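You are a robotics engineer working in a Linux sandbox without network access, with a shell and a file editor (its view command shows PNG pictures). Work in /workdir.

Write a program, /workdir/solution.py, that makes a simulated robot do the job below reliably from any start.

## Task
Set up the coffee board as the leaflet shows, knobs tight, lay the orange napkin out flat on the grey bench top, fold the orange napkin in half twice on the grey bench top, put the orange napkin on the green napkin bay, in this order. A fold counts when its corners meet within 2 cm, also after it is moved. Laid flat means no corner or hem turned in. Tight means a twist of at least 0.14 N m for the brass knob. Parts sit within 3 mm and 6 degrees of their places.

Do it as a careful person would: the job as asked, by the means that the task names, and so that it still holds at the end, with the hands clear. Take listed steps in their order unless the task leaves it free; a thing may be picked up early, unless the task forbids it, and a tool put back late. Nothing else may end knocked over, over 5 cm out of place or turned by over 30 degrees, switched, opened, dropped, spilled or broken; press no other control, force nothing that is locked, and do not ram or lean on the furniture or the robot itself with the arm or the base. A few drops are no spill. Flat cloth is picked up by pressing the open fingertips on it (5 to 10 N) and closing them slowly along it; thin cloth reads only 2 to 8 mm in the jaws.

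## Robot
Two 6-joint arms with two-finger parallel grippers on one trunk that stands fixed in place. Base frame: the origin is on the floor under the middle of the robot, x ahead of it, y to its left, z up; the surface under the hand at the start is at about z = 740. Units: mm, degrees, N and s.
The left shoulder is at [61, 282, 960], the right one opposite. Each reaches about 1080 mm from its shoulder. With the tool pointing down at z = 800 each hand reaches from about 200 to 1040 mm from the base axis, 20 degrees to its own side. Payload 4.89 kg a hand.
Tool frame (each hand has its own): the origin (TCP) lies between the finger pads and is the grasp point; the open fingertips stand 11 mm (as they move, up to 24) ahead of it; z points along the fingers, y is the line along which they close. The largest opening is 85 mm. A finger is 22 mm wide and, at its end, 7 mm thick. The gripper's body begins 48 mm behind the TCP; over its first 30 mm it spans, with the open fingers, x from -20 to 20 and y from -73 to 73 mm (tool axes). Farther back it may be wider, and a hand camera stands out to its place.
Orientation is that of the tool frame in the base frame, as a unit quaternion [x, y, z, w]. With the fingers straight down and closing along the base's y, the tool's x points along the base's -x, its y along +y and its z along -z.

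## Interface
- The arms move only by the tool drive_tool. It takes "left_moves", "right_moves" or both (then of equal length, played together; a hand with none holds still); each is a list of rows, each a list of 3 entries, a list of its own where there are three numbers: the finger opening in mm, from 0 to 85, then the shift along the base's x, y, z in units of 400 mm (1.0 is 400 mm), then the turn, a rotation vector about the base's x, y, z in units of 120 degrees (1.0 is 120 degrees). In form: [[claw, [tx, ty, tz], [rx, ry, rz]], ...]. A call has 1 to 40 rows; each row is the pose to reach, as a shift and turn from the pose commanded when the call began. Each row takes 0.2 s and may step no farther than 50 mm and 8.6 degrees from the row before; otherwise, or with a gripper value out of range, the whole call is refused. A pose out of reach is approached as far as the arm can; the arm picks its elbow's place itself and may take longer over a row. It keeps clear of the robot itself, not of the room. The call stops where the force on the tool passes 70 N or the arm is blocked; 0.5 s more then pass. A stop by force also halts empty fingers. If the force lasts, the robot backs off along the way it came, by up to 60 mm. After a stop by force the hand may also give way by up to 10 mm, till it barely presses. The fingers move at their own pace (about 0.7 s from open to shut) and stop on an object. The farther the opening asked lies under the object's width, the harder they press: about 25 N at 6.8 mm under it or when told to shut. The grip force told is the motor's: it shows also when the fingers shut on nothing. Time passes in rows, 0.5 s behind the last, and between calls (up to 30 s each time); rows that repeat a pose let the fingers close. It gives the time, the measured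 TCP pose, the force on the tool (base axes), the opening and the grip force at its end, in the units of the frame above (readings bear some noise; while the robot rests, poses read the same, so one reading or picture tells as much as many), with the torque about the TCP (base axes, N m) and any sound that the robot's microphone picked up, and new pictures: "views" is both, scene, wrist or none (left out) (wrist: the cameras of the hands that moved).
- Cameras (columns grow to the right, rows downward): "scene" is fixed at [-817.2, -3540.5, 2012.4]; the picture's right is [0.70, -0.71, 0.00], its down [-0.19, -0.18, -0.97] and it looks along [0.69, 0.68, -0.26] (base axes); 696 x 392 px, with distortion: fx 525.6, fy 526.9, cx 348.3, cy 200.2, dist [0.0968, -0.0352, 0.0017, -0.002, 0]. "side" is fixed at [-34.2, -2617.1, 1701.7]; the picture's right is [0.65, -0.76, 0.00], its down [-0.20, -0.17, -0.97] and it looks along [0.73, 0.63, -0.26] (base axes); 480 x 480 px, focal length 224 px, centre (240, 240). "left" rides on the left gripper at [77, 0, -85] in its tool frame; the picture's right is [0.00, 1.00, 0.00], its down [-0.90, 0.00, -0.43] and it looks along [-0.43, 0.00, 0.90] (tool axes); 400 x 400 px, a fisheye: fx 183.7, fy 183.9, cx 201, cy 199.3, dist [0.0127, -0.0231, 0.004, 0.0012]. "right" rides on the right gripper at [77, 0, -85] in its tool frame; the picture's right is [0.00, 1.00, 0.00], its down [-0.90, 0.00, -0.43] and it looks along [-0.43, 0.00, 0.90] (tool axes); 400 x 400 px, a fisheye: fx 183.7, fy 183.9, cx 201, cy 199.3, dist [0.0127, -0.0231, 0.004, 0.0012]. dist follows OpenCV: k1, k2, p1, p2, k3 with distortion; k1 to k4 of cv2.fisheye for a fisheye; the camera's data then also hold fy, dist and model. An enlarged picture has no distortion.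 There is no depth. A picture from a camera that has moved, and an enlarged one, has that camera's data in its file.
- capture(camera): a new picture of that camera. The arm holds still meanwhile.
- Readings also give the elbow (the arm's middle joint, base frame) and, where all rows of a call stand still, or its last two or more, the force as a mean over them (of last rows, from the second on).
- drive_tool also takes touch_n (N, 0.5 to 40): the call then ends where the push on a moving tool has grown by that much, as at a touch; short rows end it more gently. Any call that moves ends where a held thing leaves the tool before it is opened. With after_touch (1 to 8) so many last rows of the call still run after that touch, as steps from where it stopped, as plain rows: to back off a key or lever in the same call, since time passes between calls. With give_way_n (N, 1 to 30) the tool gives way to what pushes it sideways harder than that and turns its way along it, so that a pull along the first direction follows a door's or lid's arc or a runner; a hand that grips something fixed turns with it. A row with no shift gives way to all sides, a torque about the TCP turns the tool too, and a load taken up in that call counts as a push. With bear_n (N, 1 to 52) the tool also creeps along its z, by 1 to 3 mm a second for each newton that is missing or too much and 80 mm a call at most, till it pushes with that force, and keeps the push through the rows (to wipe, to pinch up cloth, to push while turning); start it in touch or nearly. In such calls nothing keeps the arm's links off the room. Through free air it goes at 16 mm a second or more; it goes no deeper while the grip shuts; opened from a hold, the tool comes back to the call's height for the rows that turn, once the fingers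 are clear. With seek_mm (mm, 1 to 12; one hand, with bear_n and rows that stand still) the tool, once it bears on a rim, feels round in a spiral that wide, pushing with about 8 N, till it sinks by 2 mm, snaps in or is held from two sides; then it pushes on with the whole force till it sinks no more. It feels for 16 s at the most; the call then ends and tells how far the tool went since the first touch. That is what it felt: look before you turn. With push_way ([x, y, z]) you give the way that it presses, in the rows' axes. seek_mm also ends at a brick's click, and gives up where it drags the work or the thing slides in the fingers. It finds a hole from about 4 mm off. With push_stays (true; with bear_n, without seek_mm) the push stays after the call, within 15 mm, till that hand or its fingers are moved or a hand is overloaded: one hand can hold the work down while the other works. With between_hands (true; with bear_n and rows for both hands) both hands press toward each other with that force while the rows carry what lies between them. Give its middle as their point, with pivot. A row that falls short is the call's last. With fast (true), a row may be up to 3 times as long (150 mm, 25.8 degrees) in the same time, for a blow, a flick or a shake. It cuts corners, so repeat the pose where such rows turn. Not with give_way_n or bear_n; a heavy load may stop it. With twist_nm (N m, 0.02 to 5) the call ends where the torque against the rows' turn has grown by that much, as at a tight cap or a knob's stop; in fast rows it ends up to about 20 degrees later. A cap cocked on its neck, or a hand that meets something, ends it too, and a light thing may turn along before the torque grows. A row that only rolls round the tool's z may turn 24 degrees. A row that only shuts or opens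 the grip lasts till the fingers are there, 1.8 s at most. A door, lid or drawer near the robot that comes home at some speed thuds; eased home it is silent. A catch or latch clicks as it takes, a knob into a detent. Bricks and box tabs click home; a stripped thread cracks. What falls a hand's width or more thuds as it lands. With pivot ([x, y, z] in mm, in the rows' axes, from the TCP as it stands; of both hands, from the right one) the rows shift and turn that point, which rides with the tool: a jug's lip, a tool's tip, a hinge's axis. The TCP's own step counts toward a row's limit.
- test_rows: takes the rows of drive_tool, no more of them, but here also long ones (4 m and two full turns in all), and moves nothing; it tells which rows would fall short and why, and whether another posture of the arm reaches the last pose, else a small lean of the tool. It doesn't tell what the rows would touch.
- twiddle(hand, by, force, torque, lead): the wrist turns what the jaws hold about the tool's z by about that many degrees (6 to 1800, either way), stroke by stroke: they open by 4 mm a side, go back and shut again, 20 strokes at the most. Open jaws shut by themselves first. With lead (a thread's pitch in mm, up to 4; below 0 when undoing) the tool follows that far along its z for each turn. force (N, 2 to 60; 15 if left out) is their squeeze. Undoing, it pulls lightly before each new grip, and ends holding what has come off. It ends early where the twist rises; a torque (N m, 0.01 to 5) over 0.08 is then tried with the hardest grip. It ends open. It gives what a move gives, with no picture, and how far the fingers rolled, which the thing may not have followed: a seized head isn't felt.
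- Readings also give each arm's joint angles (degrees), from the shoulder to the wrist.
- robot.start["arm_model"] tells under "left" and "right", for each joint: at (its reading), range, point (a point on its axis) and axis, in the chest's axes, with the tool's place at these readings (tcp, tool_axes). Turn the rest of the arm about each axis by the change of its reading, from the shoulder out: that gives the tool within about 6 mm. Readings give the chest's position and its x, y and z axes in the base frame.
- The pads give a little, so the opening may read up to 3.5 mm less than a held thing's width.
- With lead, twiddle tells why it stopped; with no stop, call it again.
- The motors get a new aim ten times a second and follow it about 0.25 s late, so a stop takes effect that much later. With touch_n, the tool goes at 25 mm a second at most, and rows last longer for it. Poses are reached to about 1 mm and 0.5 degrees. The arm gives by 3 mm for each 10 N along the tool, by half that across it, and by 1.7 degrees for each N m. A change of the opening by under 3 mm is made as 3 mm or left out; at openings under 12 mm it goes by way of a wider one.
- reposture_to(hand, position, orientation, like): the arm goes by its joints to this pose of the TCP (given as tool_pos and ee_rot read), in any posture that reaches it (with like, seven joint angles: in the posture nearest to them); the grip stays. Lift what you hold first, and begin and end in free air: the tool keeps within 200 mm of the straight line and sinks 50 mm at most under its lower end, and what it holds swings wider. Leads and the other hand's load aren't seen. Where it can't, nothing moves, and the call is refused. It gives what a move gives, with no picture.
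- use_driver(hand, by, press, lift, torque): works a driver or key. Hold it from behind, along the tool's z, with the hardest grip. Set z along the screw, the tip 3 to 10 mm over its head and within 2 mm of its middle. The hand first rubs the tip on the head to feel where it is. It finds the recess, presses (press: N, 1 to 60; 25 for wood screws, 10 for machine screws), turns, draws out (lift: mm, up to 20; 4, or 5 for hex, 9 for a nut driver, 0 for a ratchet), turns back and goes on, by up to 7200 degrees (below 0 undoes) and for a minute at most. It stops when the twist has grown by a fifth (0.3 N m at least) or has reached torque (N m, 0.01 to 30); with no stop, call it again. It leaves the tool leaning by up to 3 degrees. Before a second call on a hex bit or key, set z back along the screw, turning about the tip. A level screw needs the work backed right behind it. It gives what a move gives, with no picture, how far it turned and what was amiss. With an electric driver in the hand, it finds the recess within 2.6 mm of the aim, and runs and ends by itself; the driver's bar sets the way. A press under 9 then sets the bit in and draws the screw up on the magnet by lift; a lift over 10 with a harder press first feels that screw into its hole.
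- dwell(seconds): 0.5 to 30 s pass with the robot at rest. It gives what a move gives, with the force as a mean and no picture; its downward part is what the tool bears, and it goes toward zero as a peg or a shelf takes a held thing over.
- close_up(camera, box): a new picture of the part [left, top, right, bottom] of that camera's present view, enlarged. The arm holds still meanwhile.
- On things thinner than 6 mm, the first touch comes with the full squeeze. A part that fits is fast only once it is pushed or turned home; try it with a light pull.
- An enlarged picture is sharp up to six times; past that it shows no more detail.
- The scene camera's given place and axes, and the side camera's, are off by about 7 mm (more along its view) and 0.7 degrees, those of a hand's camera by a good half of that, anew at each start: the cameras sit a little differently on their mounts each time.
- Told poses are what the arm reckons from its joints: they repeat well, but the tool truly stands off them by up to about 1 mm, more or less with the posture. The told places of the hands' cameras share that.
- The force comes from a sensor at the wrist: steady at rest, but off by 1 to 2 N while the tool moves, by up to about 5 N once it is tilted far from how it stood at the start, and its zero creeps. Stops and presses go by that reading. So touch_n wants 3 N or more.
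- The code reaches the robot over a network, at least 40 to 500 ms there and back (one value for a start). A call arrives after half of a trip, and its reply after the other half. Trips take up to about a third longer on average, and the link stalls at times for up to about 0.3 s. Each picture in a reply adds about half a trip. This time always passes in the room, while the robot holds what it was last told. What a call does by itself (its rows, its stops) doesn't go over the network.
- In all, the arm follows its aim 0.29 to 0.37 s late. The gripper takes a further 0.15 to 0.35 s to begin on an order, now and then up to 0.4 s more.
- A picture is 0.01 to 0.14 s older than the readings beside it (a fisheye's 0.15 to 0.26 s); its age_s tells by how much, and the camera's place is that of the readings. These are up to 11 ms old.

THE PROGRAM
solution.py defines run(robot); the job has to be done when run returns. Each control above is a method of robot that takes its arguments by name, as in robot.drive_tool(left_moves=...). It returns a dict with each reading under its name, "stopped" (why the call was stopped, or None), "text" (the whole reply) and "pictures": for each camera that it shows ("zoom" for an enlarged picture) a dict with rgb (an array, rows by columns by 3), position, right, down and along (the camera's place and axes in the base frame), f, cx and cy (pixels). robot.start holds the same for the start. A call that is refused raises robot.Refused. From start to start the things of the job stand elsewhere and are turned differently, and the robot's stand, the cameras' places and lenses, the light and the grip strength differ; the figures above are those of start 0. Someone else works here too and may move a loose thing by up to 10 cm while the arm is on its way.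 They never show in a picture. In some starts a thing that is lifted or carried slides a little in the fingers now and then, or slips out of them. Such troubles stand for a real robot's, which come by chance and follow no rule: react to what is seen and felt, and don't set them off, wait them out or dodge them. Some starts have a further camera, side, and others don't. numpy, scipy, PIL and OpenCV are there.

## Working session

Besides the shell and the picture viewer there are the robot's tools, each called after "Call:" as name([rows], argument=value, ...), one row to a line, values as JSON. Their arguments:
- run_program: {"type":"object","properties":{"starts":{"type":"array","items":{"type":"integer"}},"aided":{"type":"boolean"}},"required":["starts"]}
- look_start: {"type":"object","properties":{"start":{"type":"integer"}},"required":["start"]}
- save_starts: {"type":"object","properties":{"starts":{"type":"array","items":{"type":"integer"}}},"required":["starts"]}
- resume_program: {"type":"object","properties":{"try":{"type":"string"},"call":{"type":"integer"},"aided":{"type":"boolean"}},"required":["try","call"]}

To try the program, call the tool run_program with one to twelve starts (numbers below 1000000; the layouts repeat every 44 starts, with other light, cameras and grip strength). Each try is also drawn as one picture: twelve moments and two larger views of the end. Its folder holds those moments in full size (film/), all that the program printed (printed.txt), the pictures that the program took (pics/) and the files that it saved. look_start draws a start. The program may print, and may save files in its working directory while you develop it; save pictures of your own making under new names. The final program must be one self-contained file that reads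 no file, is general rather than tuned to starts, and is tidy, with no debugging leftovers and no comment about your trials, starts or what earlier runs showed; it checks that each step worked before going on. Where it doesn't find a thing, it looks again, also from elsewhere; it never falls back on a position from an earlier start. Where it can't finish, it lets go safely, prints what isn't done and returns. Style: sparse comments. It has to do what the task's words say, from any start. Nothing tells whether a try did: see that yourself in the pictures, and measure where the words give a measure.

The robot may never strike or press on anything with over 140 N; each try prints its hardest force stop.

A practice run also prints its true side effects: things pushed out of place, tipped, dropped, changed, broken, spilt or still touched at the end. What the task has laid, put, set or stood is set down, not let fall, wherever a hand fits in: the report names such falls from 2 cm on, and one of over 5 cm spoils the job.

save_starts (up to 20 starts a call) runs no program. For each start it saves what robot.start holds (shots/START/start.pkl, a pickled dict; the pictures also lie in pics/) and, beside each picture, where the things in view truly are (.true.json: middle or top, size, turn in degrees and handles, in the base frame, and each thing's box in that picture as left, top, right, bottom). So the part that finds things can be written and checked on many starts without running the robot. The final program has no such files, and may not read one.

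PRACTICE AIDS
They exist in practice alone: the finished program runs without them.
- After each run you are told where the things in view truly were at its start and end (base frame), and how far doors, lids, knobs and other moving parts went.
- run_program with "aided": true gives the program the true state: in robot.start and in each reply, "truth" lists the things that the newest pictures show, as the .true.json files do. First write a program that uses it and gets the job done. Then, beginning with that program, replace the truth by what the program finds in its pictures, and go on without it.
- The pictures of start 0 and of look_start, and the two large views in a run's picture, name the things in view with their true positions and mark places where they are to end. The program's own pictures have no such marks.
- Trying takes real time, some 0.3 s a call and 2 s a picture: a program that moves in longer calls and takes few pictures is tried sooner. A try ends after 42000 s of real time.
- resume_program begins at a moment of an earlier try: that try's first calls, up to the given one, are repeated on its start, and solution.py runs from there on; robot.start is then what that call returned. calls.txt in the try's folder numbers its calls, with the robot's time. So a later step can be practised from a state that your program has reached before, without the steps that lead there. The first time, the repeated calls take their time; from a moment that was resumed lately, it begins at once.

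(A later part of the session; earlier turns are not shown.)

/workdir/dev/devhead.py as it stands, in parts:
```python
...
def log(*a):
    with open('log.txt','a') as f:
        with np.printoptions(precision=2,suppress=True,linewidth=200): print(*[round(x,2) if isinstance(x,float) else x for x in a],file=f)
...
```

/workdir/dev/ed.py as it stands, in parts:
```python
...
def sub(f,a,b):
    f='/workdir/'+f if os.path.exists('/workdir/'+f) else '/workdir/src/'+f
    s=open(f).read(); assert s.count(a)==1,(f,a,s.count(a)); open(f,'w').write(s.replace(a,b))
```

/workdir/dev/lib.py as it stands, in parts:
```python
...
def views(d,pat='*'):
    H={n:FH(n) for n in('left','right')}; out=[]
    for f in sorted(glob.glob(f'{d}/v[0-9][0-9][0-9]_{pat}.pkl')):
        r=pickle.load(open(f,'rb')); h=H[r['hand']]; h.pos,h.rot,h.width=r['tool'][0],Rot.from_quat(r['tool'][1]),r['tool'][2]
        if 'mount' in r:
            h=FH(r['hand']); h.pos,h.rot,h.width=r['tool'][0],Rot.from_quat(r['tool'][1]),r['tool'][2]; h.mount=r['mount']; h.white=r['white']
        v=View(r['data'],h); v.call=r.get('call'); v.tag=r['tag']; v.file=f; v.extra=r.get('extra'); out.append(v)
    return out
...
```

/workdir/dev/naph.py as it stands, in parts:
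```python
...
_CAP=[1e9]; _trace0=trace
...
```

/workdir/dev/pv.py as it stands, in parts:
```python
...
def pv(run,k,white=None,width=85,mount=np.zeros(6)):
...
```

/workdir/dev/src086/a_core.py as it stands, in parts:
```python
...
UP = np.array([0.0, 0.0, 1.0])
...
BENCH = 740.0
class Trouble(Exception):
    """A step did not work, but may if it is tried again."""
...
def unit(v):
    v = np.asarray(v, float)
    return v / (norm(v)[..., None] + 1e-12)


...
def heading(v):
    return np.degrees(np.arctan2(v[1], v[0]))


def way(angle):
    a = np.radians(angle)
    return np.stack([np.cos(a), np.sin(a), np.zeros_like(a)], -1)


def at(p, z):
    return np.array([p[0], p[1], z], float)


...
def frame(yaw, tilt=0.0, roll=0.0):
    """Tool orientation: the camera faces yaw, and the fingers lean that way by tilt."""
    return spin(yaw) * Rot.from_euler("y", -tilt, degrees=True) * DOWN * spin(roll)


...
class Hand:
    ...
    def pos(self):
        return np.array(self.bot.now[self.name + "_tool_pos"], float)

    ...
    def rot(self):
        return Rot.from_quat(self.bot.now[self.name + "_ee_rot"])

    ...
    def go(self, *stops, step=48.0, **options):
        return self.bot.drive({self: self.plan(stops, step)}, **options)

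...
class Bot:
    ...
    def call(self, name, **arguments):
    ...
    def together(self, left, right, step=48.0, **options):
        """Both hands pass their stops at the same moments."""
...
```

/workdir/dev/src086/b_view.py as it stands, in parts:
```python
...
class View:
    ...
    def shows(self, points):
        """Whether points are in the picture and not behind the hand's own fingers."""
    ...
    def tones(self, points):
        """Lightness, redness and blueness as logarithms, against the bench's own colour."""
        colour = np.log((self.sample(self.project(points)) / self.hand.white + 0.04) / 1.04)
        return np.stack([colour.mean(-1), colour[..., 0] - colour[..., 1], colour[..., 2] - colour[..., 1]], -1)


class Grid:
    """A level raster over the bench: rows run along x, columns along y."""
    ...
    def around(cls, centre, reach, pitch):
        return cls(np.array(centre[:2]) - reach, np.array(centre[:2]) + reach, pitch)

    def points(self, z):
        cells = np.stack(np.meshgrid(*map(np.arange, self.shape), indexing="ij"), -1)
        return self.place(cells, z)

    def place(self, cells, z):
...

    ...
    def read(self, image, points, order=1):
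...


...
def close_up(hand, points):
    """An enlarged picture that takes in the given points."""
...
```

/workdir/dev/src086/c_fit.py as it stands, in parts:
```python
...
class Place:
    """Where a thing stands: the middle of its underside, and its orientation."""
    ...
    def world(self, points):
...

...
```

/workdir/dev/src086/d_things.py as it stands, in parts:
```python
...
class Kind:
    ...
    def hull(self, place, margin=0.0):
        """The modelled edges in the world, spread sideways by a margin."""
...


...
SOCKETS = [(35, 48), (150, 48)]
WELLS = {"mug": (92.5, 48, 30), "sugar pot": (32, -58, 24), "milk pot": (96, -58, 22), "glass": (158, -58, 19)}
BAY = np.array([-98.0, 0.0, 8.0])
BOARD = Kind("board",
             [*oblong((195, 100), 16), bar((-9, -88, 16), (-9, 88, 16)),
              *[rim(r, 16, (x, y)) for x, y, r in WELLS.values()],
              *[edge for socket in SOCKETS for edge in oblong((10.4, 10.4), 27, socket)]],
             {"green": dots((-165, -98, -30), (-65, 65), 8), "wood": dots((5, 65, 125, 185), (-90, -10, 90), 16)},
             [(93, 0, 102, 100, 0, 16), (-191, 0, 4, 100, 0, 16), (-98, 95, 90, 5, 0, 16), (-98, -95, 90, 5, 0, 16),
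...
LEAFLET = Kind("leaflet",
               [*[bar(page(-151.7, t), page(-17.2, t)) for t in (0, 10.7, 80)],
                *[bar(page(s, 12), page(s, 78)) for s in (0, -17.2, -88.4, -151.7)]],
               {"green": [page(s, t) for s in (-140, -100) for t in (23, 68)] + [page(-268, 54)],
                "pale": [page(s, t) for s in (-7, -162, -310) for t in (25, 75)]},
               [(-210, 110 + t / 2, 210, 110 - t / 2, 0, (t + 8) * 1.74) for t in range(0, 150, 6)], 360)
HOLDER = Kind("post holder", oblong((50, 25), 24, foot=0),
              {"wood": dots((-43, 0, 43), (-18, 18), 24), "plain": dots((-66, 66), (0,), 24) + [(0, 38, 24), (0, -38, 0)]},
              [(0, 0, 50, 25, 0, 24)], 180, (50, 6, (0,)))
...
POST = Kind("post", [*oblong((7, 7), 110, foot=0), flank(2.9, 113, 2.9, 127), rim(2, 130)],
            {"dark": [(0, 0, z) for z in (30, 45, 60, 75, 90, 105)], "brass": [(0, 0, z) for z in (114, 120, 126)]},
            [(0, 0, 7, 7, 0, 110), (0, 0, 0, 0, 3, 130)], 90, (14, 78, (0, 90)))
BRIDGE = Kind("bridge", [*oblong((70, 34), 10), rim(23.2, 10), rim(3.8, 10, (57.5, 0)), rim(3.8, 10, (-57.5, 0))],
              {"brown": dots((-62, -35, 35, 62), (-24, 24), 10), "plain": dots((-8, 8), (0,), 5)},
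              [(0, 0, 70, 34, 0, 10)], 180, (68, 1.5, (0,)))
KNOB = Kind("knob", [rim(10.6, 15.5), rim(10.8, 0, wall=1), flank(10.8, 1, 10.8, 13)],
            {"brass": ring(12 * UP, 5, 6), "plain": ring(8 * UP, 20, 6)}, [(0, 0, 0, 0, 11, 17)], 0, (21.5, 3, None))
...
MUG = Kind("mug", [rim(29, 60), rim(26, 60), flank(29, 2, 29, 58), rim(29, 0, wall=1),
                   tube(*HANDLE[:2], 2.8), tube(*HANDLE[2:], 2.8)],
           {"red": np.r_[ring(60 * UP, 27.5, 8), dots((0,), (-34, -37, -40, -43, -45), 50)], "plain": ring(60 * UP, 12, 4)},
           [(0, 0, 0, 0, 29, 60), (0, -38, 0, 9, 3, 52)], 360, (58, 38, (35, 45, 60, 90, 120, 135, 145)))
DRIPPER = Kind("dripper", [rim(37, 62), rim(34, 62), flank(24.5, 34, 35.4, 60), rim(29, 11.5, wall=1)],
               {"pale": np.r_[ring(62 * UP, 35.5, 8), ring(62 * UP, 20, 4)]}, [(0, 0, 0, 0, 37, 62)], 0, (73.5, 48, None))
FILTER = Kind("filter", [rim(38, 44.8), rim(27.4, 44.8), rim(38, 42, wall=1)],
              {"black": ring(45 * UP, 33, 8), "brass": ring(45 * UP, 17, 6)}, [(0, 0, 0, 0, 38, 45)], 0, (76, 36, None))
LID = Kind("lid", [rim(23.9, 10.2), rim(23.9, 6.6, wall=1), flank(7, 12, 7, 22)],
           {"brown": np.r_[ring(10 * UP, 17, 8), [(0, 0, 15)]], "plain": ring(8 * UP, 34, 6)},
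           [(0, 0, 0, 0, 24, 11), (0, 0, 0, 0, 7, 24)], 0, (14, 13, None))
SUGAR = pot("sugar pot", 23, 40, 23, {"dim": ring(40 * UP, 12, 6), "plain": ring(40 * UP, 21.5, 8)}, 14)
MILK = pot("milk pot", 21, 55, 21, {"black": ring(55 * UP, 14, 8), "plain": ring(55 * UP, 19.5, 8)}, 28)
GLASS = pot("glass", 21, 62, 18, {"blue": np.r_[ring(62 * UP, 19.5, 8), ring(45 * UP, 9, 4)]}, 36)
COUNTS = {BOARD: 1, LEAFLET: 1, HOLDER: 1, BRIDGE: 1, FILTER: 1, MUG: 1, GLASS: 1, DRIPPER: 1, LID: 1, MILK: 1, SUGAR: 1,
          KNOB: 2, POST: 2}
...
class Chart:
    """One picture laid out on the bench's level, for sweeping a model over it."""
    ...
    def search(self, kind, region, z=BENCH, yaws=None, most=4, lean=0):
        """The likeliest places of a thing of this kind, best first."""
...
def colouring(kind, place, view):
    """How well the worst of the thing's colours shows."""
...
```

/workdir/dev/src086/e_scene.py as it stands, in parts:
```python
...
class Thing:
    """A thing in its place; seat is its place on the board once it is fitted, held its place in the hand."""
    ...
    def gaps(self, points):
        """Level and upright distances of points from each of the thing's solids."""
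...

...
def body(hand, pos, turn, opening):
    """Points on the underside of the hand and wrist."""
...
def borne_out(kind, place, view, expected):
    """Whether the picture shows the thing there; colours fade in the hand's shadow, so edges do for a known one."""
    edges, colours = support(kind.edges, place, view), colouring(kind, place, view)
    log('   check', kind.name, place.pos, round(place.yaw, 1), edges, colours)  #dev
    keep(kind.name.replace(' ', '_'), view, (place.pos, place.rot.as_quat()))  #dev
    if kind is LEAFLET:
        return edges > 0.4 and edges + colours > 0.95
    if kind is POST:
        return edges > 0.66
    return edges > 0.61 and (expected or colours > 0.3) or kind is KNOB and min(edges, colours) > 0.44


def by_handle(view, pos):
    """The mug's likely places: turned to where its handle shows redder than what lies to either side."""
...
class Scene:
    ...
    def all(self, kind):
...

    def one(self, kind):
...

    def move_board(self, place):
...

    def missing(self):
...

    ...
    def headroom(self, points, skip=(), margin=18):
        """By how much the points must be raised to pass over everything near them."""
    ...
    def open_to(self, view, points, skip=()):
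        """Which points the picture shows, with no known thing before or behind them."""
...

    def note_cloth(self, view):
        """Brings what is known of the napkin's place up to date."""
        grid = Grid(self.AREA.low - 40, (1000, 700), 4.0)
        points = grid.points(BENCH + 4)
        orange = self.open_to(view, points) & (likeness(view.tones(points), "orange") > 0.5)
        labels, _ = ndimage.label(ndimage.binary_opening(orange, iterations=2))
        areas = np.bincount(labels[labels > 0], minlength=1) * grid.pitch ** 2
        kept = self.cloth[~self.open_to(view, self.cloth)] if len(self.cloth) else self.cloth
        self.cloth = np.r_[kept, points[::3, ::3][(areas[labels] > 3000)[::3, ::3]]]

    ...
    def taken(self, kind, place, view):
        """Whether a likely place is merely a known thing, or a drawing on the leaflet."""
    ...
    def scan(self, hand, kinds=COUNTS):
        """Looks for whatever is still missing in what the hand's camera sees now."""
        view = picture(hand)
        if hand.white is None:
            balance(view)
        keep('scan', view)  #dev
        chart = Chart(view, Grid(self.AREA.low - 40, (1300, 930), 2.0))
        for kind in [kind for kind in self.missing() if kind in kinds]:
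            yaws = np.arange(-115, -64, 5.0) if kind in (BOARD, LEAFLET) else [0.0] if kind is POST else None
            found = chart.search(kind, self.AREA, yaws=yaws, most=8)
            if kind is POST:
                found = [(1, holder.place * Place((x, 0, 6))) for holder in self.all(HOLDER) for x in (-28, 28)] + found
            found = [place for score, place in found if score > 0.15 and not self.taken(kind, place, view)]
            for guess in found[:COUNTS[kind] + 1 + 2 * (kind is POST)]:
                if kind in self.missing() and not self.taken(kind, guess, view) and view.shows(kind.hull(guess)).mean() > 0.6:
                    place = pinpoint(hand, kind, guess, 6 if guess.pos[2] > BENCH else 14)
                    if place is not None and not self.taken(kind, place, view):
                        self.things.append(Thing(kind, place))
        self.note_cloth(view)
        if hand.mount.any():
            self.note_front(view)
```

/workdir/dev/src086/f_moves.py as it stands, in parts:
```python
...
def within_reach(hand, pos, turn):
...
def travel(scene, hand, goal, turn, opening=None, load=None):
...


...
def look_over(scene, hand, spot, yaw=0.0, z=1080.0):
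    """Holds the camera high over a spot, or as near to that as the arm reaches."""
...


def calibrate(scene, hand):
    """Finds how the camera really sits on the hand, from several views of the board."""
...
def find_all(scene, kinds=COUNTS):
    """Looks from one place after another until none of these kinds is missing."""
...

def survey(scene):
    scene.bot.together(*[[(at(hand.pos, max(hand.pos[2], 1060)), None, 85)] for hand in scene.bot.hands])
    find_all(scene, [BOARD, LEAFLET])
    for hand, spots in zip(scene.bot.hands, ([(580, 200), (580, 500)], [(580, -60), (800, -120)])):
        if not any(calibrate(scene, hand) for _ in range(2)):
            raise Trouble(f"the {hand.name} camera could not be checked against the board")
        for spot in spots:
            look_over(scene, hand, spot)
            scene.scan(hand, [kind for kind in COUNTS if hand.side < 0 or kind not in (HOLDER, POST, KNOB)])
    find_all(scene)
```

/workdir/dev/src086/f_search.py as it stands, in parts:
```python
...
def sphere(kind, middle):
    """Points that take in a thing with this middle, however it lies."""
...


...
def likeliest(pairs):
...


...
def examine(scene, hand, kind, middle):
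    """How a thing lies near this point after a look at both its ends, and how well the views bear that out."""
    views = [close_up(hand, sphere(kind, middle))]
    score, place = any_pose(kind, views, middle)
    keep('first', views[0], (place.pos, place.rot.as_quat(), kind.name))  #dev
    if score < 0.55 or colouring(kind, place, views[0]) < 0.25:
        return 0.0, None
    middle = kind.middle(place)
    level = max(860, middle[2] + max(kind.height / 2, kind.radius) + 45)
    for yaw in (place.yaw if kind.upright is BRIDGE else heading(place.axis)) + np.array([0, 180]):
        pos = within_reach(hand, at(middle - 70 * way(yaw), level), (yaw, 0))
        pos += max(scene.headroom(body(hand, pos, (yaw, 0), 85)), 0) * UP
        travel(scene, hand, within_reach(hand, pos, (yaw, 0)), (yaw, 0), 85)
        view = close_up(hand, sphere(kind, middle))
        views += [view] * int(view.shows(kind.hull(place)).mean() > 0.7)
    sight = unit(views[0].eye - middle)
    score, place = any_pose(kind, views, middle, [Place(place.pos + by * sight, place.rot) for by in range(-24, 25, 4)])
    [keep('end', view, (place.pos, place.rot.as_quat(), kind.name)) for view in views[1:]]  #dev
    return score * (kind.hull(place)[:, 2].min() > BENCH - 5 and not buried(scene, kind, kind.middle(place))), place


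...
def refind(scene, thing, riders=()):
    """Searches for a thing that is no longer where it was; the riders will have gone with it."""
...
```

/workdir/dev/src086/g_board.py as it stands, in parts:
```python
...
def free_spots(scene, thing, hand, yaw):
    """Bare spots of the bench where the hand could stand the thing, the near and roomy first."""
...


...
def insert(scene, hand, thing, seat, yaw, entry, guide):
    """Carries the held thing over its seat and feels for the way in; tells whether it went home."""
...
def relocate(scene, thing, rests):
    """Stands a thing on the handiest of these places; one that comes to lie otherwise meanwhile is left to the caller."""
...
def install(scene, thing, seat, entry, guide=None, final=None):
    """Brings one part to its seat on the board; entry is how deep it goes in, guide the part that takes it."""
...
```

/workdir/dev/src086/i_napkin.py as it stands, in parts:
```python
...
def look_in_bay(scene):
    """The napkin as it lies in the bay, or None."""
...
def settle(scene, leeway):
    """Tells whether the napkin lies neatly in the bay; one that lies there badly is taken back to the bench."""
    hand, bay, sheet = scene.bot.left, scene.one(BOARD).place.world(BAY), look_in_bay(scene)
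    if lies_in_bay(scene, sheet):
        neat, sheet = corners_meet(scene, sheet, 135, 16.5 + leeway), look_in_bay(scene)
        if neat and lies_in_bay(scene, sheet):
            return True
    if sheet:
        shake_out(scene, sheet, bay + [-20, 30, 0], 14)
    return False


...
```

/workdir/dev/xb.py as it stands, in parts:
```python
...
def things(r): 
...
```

```bash
cd /workdir; cat > /tmp/t.py <<'E'
exec(open('/workdir/dev/pv.py').read())
R='086_start155'; wl=pv(R,5).hand.white; wr=pv(R,67).hand.white
T={BOARD:(714,397,-88),BRIDGE:(776,78,95),DRIPPER:(516,315,0),FILTER:(544,422,0),MUG:(536,518,-175),SUGAR:(555,756,0),MILK:(550,164,0),GLASS:(467,207,0),LID:(693,707,0),KNOB:(702,-181,0),HOLDER:(760,-91,-69)}
sc=Scene(None); sc.things=[Thing(k,Place((x,y,740),a)) for k,(x,y,a) in T.items()]+[Thing(POST,Place(p,-69)) for p in((750,-65,746),(770,-117,746))]; sc.fronts=[421]
for k,w in((28,wl),(98,wl),(114,wl),(67,wr),(94,wr),(123,wr)):
    v=pv(R,k,w); g=Grid(Scene.AREA.low-40,(1300,930),2.0); chart=Chart(v,g,sc.open_to(v,g.points(BENCH)))
    for K in (KNOB,KNOB.fallen):
        print(k,[(round(float(s),2),p.pos[:2].tolist()) for s,p in chart.search(K,Grid((420,-450),(870,300),3.),most=6)], 'at knob',[(round(float(s),2),p.pos[:2].tolist()) for s,p in chart.search(K,Grid.around([507,4,0],12,3.),most=1)])
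    print(v.tones(np.array([[507+dx,6,752.] for dx in range(-14,15,4)])).T)
E
python3 /tmp/t.py
```

```text
28 [(0.23, [657.0, 108.0]), (0.19, [582.0, -72.0]), (0.14, [534.0, 45.0]), (0.13, [609.0, 99.0]), (0.11, [510.0, 9.0]), (0.11, [654.0, 36.0])] at knob [(0.09, [510.0, 10.0])]
28 [(0.43, [513.0, 12.0]), (0.11, [543.0, 24.0]), (0.1, [561.0, -6.0]), (0.09, [579.0, -9.0]), (0.07, [615.0, 60.0]), (0.07, [675.0, 48.0])] at knob [(0.42, [513.0, 13.0])]
[[ 0.14  0.13 -0.08 -0.5  -0.39 -0.31 -0.47 -0.37]
 [-0.01  0.01  0.08  0.21  0.19  0.17  0.21  0.12]
 [ 0.03  0.01 -0.1  -0.49 -0.53 -0.48 -0.48 -0.21]]
98 [(0.32, [660.0, 108.0]), (0.21, [501.0, -51.0]), (0.17, [678.0, 45.0]), (0.15, [582.0, -69.0]), (0.15, [660.0, 45.0]), (0.14, [609.0, 96.0])] at knob [(0.09, [510.0, 7.0])]
98 [(0.28, [513.0, 6.0]), (0.13, [540.0, 24.0]), (0.1, [810.0, -444.0]), (0.09, [516.0, -51.0]), (0.08, [558.0, -6.0]), (0.08, [675.0, 45.0])] at knob [(0.27, [513.0, 7.0])]
[[ 0.08  0.07 -0.16 -0.42 -0.04  0.13  0.13 -0.29]
 [-0.01  0.    0.07  0.19  0.08  0.01  0.    0.07]
 [ 0.03  0.02 -0.1  -0.44 -0.26 -0.1  -0.08 -0.21]]
114 [(0.18, [534.0, 48.0]), (0.18, [585.0, -75.0]), (0.13, [642.0, 9.0]), (0.12, [639.0, 108.0]), (0.12, [513.0, 12.0]), (0.11, [606.0, 102.0])] at knob [(0.12, [513.0, 13.0])]
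114 [(0.4, [513.0, 12.0]), (0.19, [558.0, -3.0]), (0.12, [870.0, 117.0]), (0.12, [828.0, 120.0]), (0.11, [744.0, -426.0]), (0.07, [585.0, 36.0])] at knob [(0.42, [513.0, 13.0])]
[[ 0.13  0.12 -0.06 -0.38 -0.54 -0.69 -0.77 -0.28]
 [-0.01  0.    0.05  0.15  0.21  0.24  0.23  0.08]
 [ 0.03  0.02 -0.06 -0.29 -0.5  -0.6  -0.5  -0.12]]
67 [(0.17, [570.0, -66.0]), (0.12, [555.0, -87.0]), (0.09, [504.0, -81.0]), (0.08, [492.0, -57.0]), (0.07, [501.0, 3.0]), (0.06, [564.0, 54.0])] at knob [(0.07, [501.0, 4.0])]
67 [(0.38, [528.0, 30.0]), (0.21, [618.0, 57.0]), (0.18, [573.0, -6.0]), (0.18, [606.0, 90.0]), (0.13, [501.0, -57.0]), (0.08, [501.0, 6.0])] at knob [(0.1, [519.0, 16.0])]
[[ 0.01  0.16  0.19  0.18 -0.08 -0.13  0.02 -0.04]
 [ 0.03 -0.05 -0.05 -0.05  0.03  0.06  0.05  0.15]
 [-0.16 -0.    0.09  0.06 -0.07 -0.06 -0.03 -0.11]]
94 [(0.09, [564.0, 63.0]), (0.09, [492.0, -54.0]), (0.09, [501.0, 6.0]), (0.07, [540.0, -84.0]), (0.06, [582.0, -39.0]), (0.06, [573.0, -60.0])] at knob [(0.09, [501.0, 7.0])]
94 [(0.26, [531.0, 33.0]), (0.26, [498.0, -57.0]), (0.25, [552.0, -9.0]), (0.22, [615.0, 69.0]), (0.22, [573.0, -3.0]), (0.2, [540.0, -81.0])] at knob [(0.09, [501.0, 7.0])]
[[-0.16  0.04  0.16  0.18 -0.02 -0.27 -0.04 -0.02]
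 [ 0.09  0.03 -0.05 -0.05  0.04  0.09  0.03  0.06]
 [-0.19 -0.14  0.01  0.05 -0.03 -0.13 -0.04 -0.03]]
123 [(0.2, [573.0, -69.0]), (0.16, [492.0, -57.0]), (0.14, [552.0, -90.0]), (0.14, [504.0, -81.0]), (0.1, [522.0, -48.0]), (0.09, [591.0, -33.0])] at knob [(0.07, [495.0, 7.0])]
123 [(0.29, [531.0, 30.0]), (0.13, [624.0, 54.0]), (0.11, [618.0, 93.0]), (0.11, [603.0, 87.0]), (0.07, [498.0, 6.0]), (0.06, [660.0, 42.0])] at knob [(0.07, [498.0, 7.0])]
[[ 0.11  0.18  0.19  0.13 -0.17 -0.17 -0.1  -0.19]
 [-0.01 -0.05 -0.05 -0.04  0.07  0.06  0.07  0.2 ]
 [-0.05  0.07  0.08 -0.07 -0.23 -0.11 -0.07 -0.17]]
```

```bash
cd /workdir; cat > /tmp/e.py <<'E'
import sys; sys.path.insert(0,'/workdir/dev')
from ed import sub
sub('src/e_scene.py','''            found = [place for score, place in found if score > 0.15 and not self.taken(kind, place, view)]
            for guess in found[:COUNTS[kind] + 1 + 2 * (kind is POST)]:
''','''            found = [place for score, place in found if score > 0.15 and not self.taken(kind, place, view)]
            found = found[:COUNTS[kind] + 1 + 2 * (kind is POST)]
            if kind is KNOB:  # where its top glares, its sides still gleam
                bare = Chart(view, chart.grid, self.open_to(view, chart.grid.points(BENCH)))
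                found += [place for score, place in bare.search(kind.fallen, self.AREA, most=3) if score > 0.2]
            for guess in found:
''')
sub('src/e_scene.py','''    if kind is POST:
        return edges > 0.66
    return edges > 0.61 and (expected or colours > 0.3) or kind is KNOB and min(edges, colours) > 0.44
''','''    if kind is POST:
        return edges > 0.66
    if kind is KNOB and (min(edges, colours) > 0.44 or edges > 0.61 and colouring(kind.fallen, place, view) > 0.4):
        return True
    return edges > 0.61 and (expected or colours > 0.3)
''')
sub('src/e_scene.py','''    def note_cloth(self, view):''','''    def in_sight(self, eye, points):
        """The share of the points that no known thing hides from this eye."""
        rays, hidden = points[:, None] + unit(eye - points)[:, None] * np.arange(6, 200, 4.0)[:, None], False
        for thing in self.things:
            level, upright = thing.gaps(rays)
            hidden |= ((np.maximum(level, upright) < -1) & (upright > -thing.kind.solids[:, 5])).any((1, 2))
        return 1 - np.mean(hidden)

    def note_cloth(self, view):''')
sub('src/f_search.py','''    for yaw in (place.yaw if kind.upright is BRIDGE else heading(place.axis)) + np.array([0, 180]):
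        pos = within_reach(hand, at(middle - 70 * way(yaw), level), (yaw, 0))
        pos += max(scene.headroom(body(hand, pos, (yaw, 0), 85)), 0) * UP
        travel(scene, hand, within_reach(hand, pos, (yaw, 0)), (yaw, 0), 85)
        view = close_up(hand, sphere(kind, middle))
        views += [view] * int(view.shows(kind.hull(place)).mean() > 0.7)
''','''    hull, lens = kind.hull(place), hand.rot.inv().apply(views[0].eye - hand.pos)
    for end in (place.yaw if kind.upright is BRIDGE else heading(place.axis)) + np.array([0, 180]):
        stands = []
        for yaw in end + np.array([0, 35, -35, 70, -70]):
            pos = within_reach(hand, at(middle - 70 * way(yaw), level), (yaw, 0))
            pos = within_reach(hand, pos + max(scene.headroom(body(hand, pos, (yaw, 0), 85)), 0) * UP, (yaw, 0))
            stands.append((scene.in_sight(pos + frame(yaw).apply(lens), hull) - abs(yaw - end) / 400, pos, (yaw, 0)))
        share, pos, turn = likeliest(stands)
        if share > 0.5 * scene.in_sight(views[0].eye, hull):
            travel(scene, hand, pos, turn, 85)
            view = close_up(hand, sphere(kind, middle))
            views += [view] * int(view.shows(hull).mean() > 0.7)
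''')
sub('src/f_moves.py','''

def survey(scene):
    scene.bot.together(*[[(at(hand.pos, max(hand.pos[2], 1060)), None, 85)] for hand in scene.bot.hands])
    find_all(scene, [BOARD, LEAFLET])
    for hand, spots in zip(scene.bot.hands, ([(580, 200), (580, 500)], [(580, -60), (800, -120)])):
        if not any(calibrate(scene, hand) for _ in range(2)):
            raise Trouble(f"the {hand.name} camera could not be checked against the board")
        for spot in spots:
            look_over(scene, hand, spot)
            scene.scan(hand, [kind for kind in COUNTS if hand.side < 0 or kind not in (HOLDER, POST, KNOB)])
    find_all(scene)
''','')
open('src/f_search.py','a').write('''def survey(scene):
    """Checks both cameras against the board, and finds every part."""
    scene.bot.together(*[[(at(hand.pos, max(hand.pos[2], 1060)), None, 85)] for hand in scene.bot.hands])
    find_all(scene, [BOARD, LEAFLET])
    for hand, spots in zip(scene.bot.hands, ([(580, 200), (580, 500)], [(580, -60), (800, -120)])):
        if not any(calibrate(scene, hand) for _ in range(2)):
            raise Trouble(f"the {hand.name} camera could not be checked against the board")
        for spot in spots:
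            look_over(scene, hand, spot)
            scene.scan(hand, [kind for kind in COUNTS if hand.side < 0 or kind not in (HOLDER, POST, KNOB)])
    find_all(scene)
    for kind in [kind for kind in COUNTS if kind.width]:
        while kind in scene.missing():
            scene.things.append(Thing(kind, Place(scene.centre)))
            refind(scene, scene.things[-1])


''')
sub('src/i_napkin.py','''    hand, bay, sheet = scene.bot.left, scene.one(BOARD).place.world(BAY), look_in_bay(scene)''','''    bay, sheet = scene.one(BOARD).place.world(BAY), look_in_bay(scene)''')
E
tail -c 200 src/f_search.py | cat -A | tail -4; python3 /tmp/e.py
cat > dev/r1.py <<'E'
import traceback
def board_done(scene): pass
def run(robot):
    sc=Scene(Bot(robot)); b=sc.bot; _CAP[0]=b.now['time']+700
    try:
        if b.now['time']<1:
            survey(sc); log('KNOBS',[k.place.pos for k in sc.all(KNOB)],b.now['time'])
            k=min(sc.all(KNOB),key=lambda k:k.place.pos[0]); relocate(sc,k,[Place(s,0) for s in free_spots(sc,k,b.left,0)[:3]]); return
        full=dict(COUNTS)
        for k in (POST,MUG,BRIDGE): COUNTS[k]=0
        COUNTS[KNOB]=0
        for h in b.hands: h.go((at(h.pos,1060),(0,0),85))
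        find_all(sc,[BOARD,LEAFLET]); B=sc.one(BOARD).place
        for k,xy,z in ((POST,SOCKETS[0],8),(POST,SOCKETS[1],8),(MUG,WELLS['mug'],8),(BRIDGE,WELLS['mug'],118)):
            t=Thing(k,B*Place(at(xy,z))); t.seat=Place(at(xy,z)); sc.things.append(t)
        survey(sc); sc.move_board(sc.one(BOARD).place); COUNTS.update(full)
        sc.things+=[Thing(KNOB,Place((952,13,740))),Thing(KNOB,Place((715,138,740)))]
        k=sc.things[-1]; refind(sc,k)
        install(sc,k,Place(at(SOCKETS[0],134.4)),4,sc.all(POST)[0],Place(at(SOCKETS[0],128))); log('OK')
    except Exception as e: log('CRASH',traceback.format_exc()[-900:] if not isinstance(e,Capped) else 'capped')
def screw_down(hand):
    hand.bot.call("twiddle", hand=hand.name, by=300, force=20, torque=0.2, lead=1.0)
    hand.claw, hand.turn[0] = hand.width, heading(hand.rot.apply([-1, 0, 0]))
E
dev/mk.sh dev/naph.py dev/r1.py
```

```text
    for post in posts:$
        post.place = holder.place * before.inverse() * post.place$
$
$
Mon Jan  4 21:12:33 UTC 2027
```

Call:
resume_program(try="086_start161", call=186, aided=true)

```text
start 161: the program ran to its end; ended at 346 s after 5 calls; force stops 0; side effects: none; picture: runs/087_start161/film.png
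truly, at the start (base frame, mm): coffee board middle [702.0, 349.0, 753.0], turned -89.0 degrees; stand bridge middle [741.0, -9.0, 745.0], turned -87.0 degrees; coffee dripper middle [535.0, 274.0, 771.0], turned -93.0 degrees; stand post middle [865.0, -134.0, 811.0], turned -120.0 degrees; stand post middle [837.0, -183.0, 811.0], turned -120.0 degrees; mesh filter middle [539.0, 372.0, 762.0], turned -83.0 degrees; enamel mug middle [465.0, 476.0, 770.0], turned -17.0 degrees; sugar pot middle [655.0, 628.0, 760.0], turned -67.0 degrees; milk pot middle [510.0, 138.0, 767.0], turned -172.0 degrees; small water glass middle [589.0, 104.0, 771.0], turned 97.0 degrees; sugar pot lid middle [576.0, 647.0, 752.0], turned 43.0 degrees; brass knob middle [669.0, -205.0, 748.0], turned 49.0 degrees; brass knob middle [952.0, 13.0, 748.0], turned 174.0 degrees; orange napkin middle [576.0, -95.0, 757.0], its own corners [[661.0, 1.0, 741.0], [658.0, -54.0, 741.0], [486.0, -174.0, 741.0], [561.0, -94.0, 763.0]], 30% lying open; grey bench top top [780.0, 150.0, 740.0], turned -90.0 degrees; green napkin bay top [701.0, 447.0, 748.0], turned -89.0 degrees
truly, at the end (base frame, mm): coffee board middle [702.0, 350.0, 753.0], turned -89.0 degrees; stand bridge middle [751.0, 258.0, 863.0], turned -90.0 degrees; coffee dripper middle [535.0, 274.0, 771.0], turned -93.0 degrees; stand post middle [750.0, 315.0, 813.0], turned -89.0 degrees; stand post middle [751.0, 200.0, 813.0], turned -89.0 degrees; mesh filter middle [539.0, 372.0, 762.0], turned -83.0 degrees; enamel mug middle [740.0, 258.0, 778.0], turned -90.0 degrees; sugar pot middle [655.0, 628.0, 760.0], turned -67.0 degrees; milk pot middle [510.0, 138.0, 767.0], turned -172.0 degrees; small water glass middle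 [589.0, 104.0, 771.0], turned 97.0 degrees; sugar pot lid middle [576.0, 647.0, 752.0], turned 43.0 degrees; brass knob middle [750.0, 175.0, 764.0], turned -13.0 degrees; brass knob middle [952.0, 13.0, 748.0], turned 174.0 degrees; orange napkin middle [576.0, -95.0, 757.0], its own corners [[661.0, 1.0, 741.0], [658.0, -54.0, 741.0], [486.0, -174.0, 741.0], [561.0, -94.0, 763.0]], 30% lying open; grey bench top top [780.0, 150.0, 740.0], turned -90.0 degrees; green napkin bay top [701.0, 448.0, 748.0], turned -89.0 degrees
```

Call:
run_program(starts=[155], aided=true)

```text
start 155: the program ran to its end; ended at 207 s after 104 calls; force stops 0; side effects: none; picture: runs/088_start155/film.png
truly, at the start (base frame, mm): coffee board middle [714.0, 397.0, 753.0], turned -88.0 degrees; stand bridge middle [776.0, 78.0, 745.0], turned 95.0 degrees; coffee dripper middle [516.0, 315.0, 771.0], turned -98.0 degrees; stand post middle [750.0, -65.0, 811.0], turned -69.0 degrees; stand post middle [770.0, -117.0, 811.0], turned -69.0 degrees; mesh filter middle [544.0, 422.0, 762.0], turned -96.0 degrees; enamel mug middle [536.0, 528.0, 770.0], turned -175.0 degrees; sugar pot middle [555.0, 756.0, 760.0], turned -44.0 degrees; milk pot middle [550.0, 164.0, 767.0], turned 42.0 degrees; small water glass middle [467.0, 207.0, 771.0], turned 161.0 degrees; sugar pot lid middle [693.0, 707.0, 752.0], turned -139.0 degrees; brass knob middle [702.0, -181.0, 748.0], turned 100.0 degrees; brass knob middle [507.0, 4.0, 748.0], turned 44.0 degrees; orange napkin middle [590.0, 12.0, 754.0], its own corners [[681.0, 116.0, 743.0], [679.0, 46.0, 741.0], [477.0, -45.0, 750.0], [578.0, 31.0, 783.0]], 31% lying open; grey bench top top [780.0, 200.0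, 740.0], turned -90.0 degrees; green napkin bay top [711.0, 495.0, 748.0], turned -88.0 degrees
truly, at the end (base frame, mm): coffee board middle [714.0, 397.0, 753.0], turned -88.0 degrees; stand bridge middle [776.0, 78.0, 745.0], turned 95.0 degrees; coffee dripper middle [516.0, 315.0, 771.0], turned -98.0 degrees; stand post middle [750.0, -65.0, 811.0], turned -69.0 degrees; stand post middle [770.0, -117.0, 811.0], turned -69.0 degrees; mesh filter middle [544.0, 422.0, 762.0], turned -96.0 degrees; enamel mug middle [536.0, 528.0, 770.0], turned -175.0 degrees; milk pot middle [550.0, 164.0, 767.0], turned 42.0 degrees; small water glass middle [467.0, 207.0, 771.0], turned 161.0 degrees; brass knob middle [702.0, -181.0, 748.0], turned 100.0 degrees; brass knob middle [510.0, -180.0, 748.0], turned 28.0 degrees; orange napkin middle [590.0, 12.0, 754.0], its own corners [[681.0, 116.0, 743.0], [679.0, 46.0, 741.0], [477.0, -45.0, 750.0], [578.0, 31.0, 783.0]], 31% lying open; grey bench top top [780.0, 200.0, 740.0], turned -90.0 degrees; green napkin bay top [711.0, 495.0, 748.0], turned -88.0 degrees; post holder middle [760.0, -91.0, 752.0], turned -69.0 degrees
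```

```bash
cd /workdir && cat runs/087_start161/log.txt | tail -40; cat dev/r1.py; ls runs | tail -5; wc -l src/*
```

```text
CRASH Traceback (most recent call last):
  File "solution.py", line 2796, in run
    find_all(sc,[BOARD,LEAFLET]); B=sc.one(BOARD).place
    ~~~~~~~~^^^^^^^^^^^^^^^^^^^^
  File "solution.py", line 1109, in find_all
    scene.scan(hand, kinds)
    ~~~~~~~~~~^^^^^^^^^^^^^
  File "solution.py", line 1016, in scan
    place = pinpoint(hand, kind, guess, 6 if guess.pos[2] > BENCH else 14)
  File "solution.py", line 838, in pinpoint
    view = view or close_up(hand, [kind.hull(guess * Place(np.zeros(3), turn), reach / 2 + 3) for turn in turns])
                   ~~~~~~~~^^^^^^^^^^^^^^^^^^^^^^^^^^^^^^^^^^^^^^^^^^^^^^^^^^^^^^^^^^^^^^^^^^^^^^^^^^^^^^^^^^^^^^
  File "solution.py", line 375, in close_up
    first = start["pictures"][hand.name]
            ~~~~~~~~~~~~~~~~~^^^^^^^^^^^
KeyError: 'left'

import traceback
def board_done(scene): pass
def run(robot):
    sc=Scene(Bot(robot)); b=sc.bot; _CAP[0]=b.now['time']+700
    try:
        if b.now['time']<1:
            survey(sc); log('KNOBS',[k.place.pos for k in sc.all(KNOB)],b.now['time'])
            k=min(sc.all(KNOB),key=lambda k:k.place.pos[0]); relocate(sc,k,[Place(s,0) for s in free_spots(sc,k,b.left,0)[:3]]); return
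        full=dict(COUNTS)
        for k in (POST,MUG,BRIDGE): COUNTS[k]=0
        COUNTS[KNOB]=0
        for h in b.hands: h.go((at(h.pos,1060),(0,0),85))
        find_all(sc,[BOARD,LEAFLET]); B=sc.one(BOARD).place
        for k,xy,z in ((POST,SOCKETS[0],8),(POST,SOCKETS[1],8),(MUG,WELLS['mug'],8),(BRIDGE,WELLS['mug'],118)):
            t=Thing(k,B*Place(at(xy,z))); t.seat=Place(at(xy,z)); sc.things.append(t)
        survey(sc); sc.move_board(sc.one(BOARD).place); COUNTS.update(full)
        sc.things+=[Thing(KNOB,Place((952,13,740))),Thing(KNOB,Place((715,138,740)))]
        k=sc.things[-1]; refind(sc,k)
        install(sc,k,Place(at(SOCKETS[0],134.4)),4,sc.all(POST)[0],Place(at(SOCKETS[0],128))); log('OK')
    except Exception as e: log('CRASH',traceback.format_exc()[-900:] if not isinstance(e,Capped) else 'capped')
def screw_down(hand):
    hand.bot.call("twiddle", hand=hand.name, by=300, force=20, torque=0.2, lead=1.0)
    hand.claw, hand.turn[0] = hand.width, heading(hand.rot.apply([-1, 0, 0]))
086_start159
086_start160
086_start161
087_start161
088_start155
   230 src/a_core.py
   165 src/b_view.py
   185 src/c_fit.py
   187 src/d_things.py
   256 src/e_scene.py
    89 src/f_moves.py
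   201 src/f_search.py
   522 src/g_board.py
   373 src/h_cloth.py
   435 src/i_napkin.py
    51 src/j_job.py
  2694 total
```

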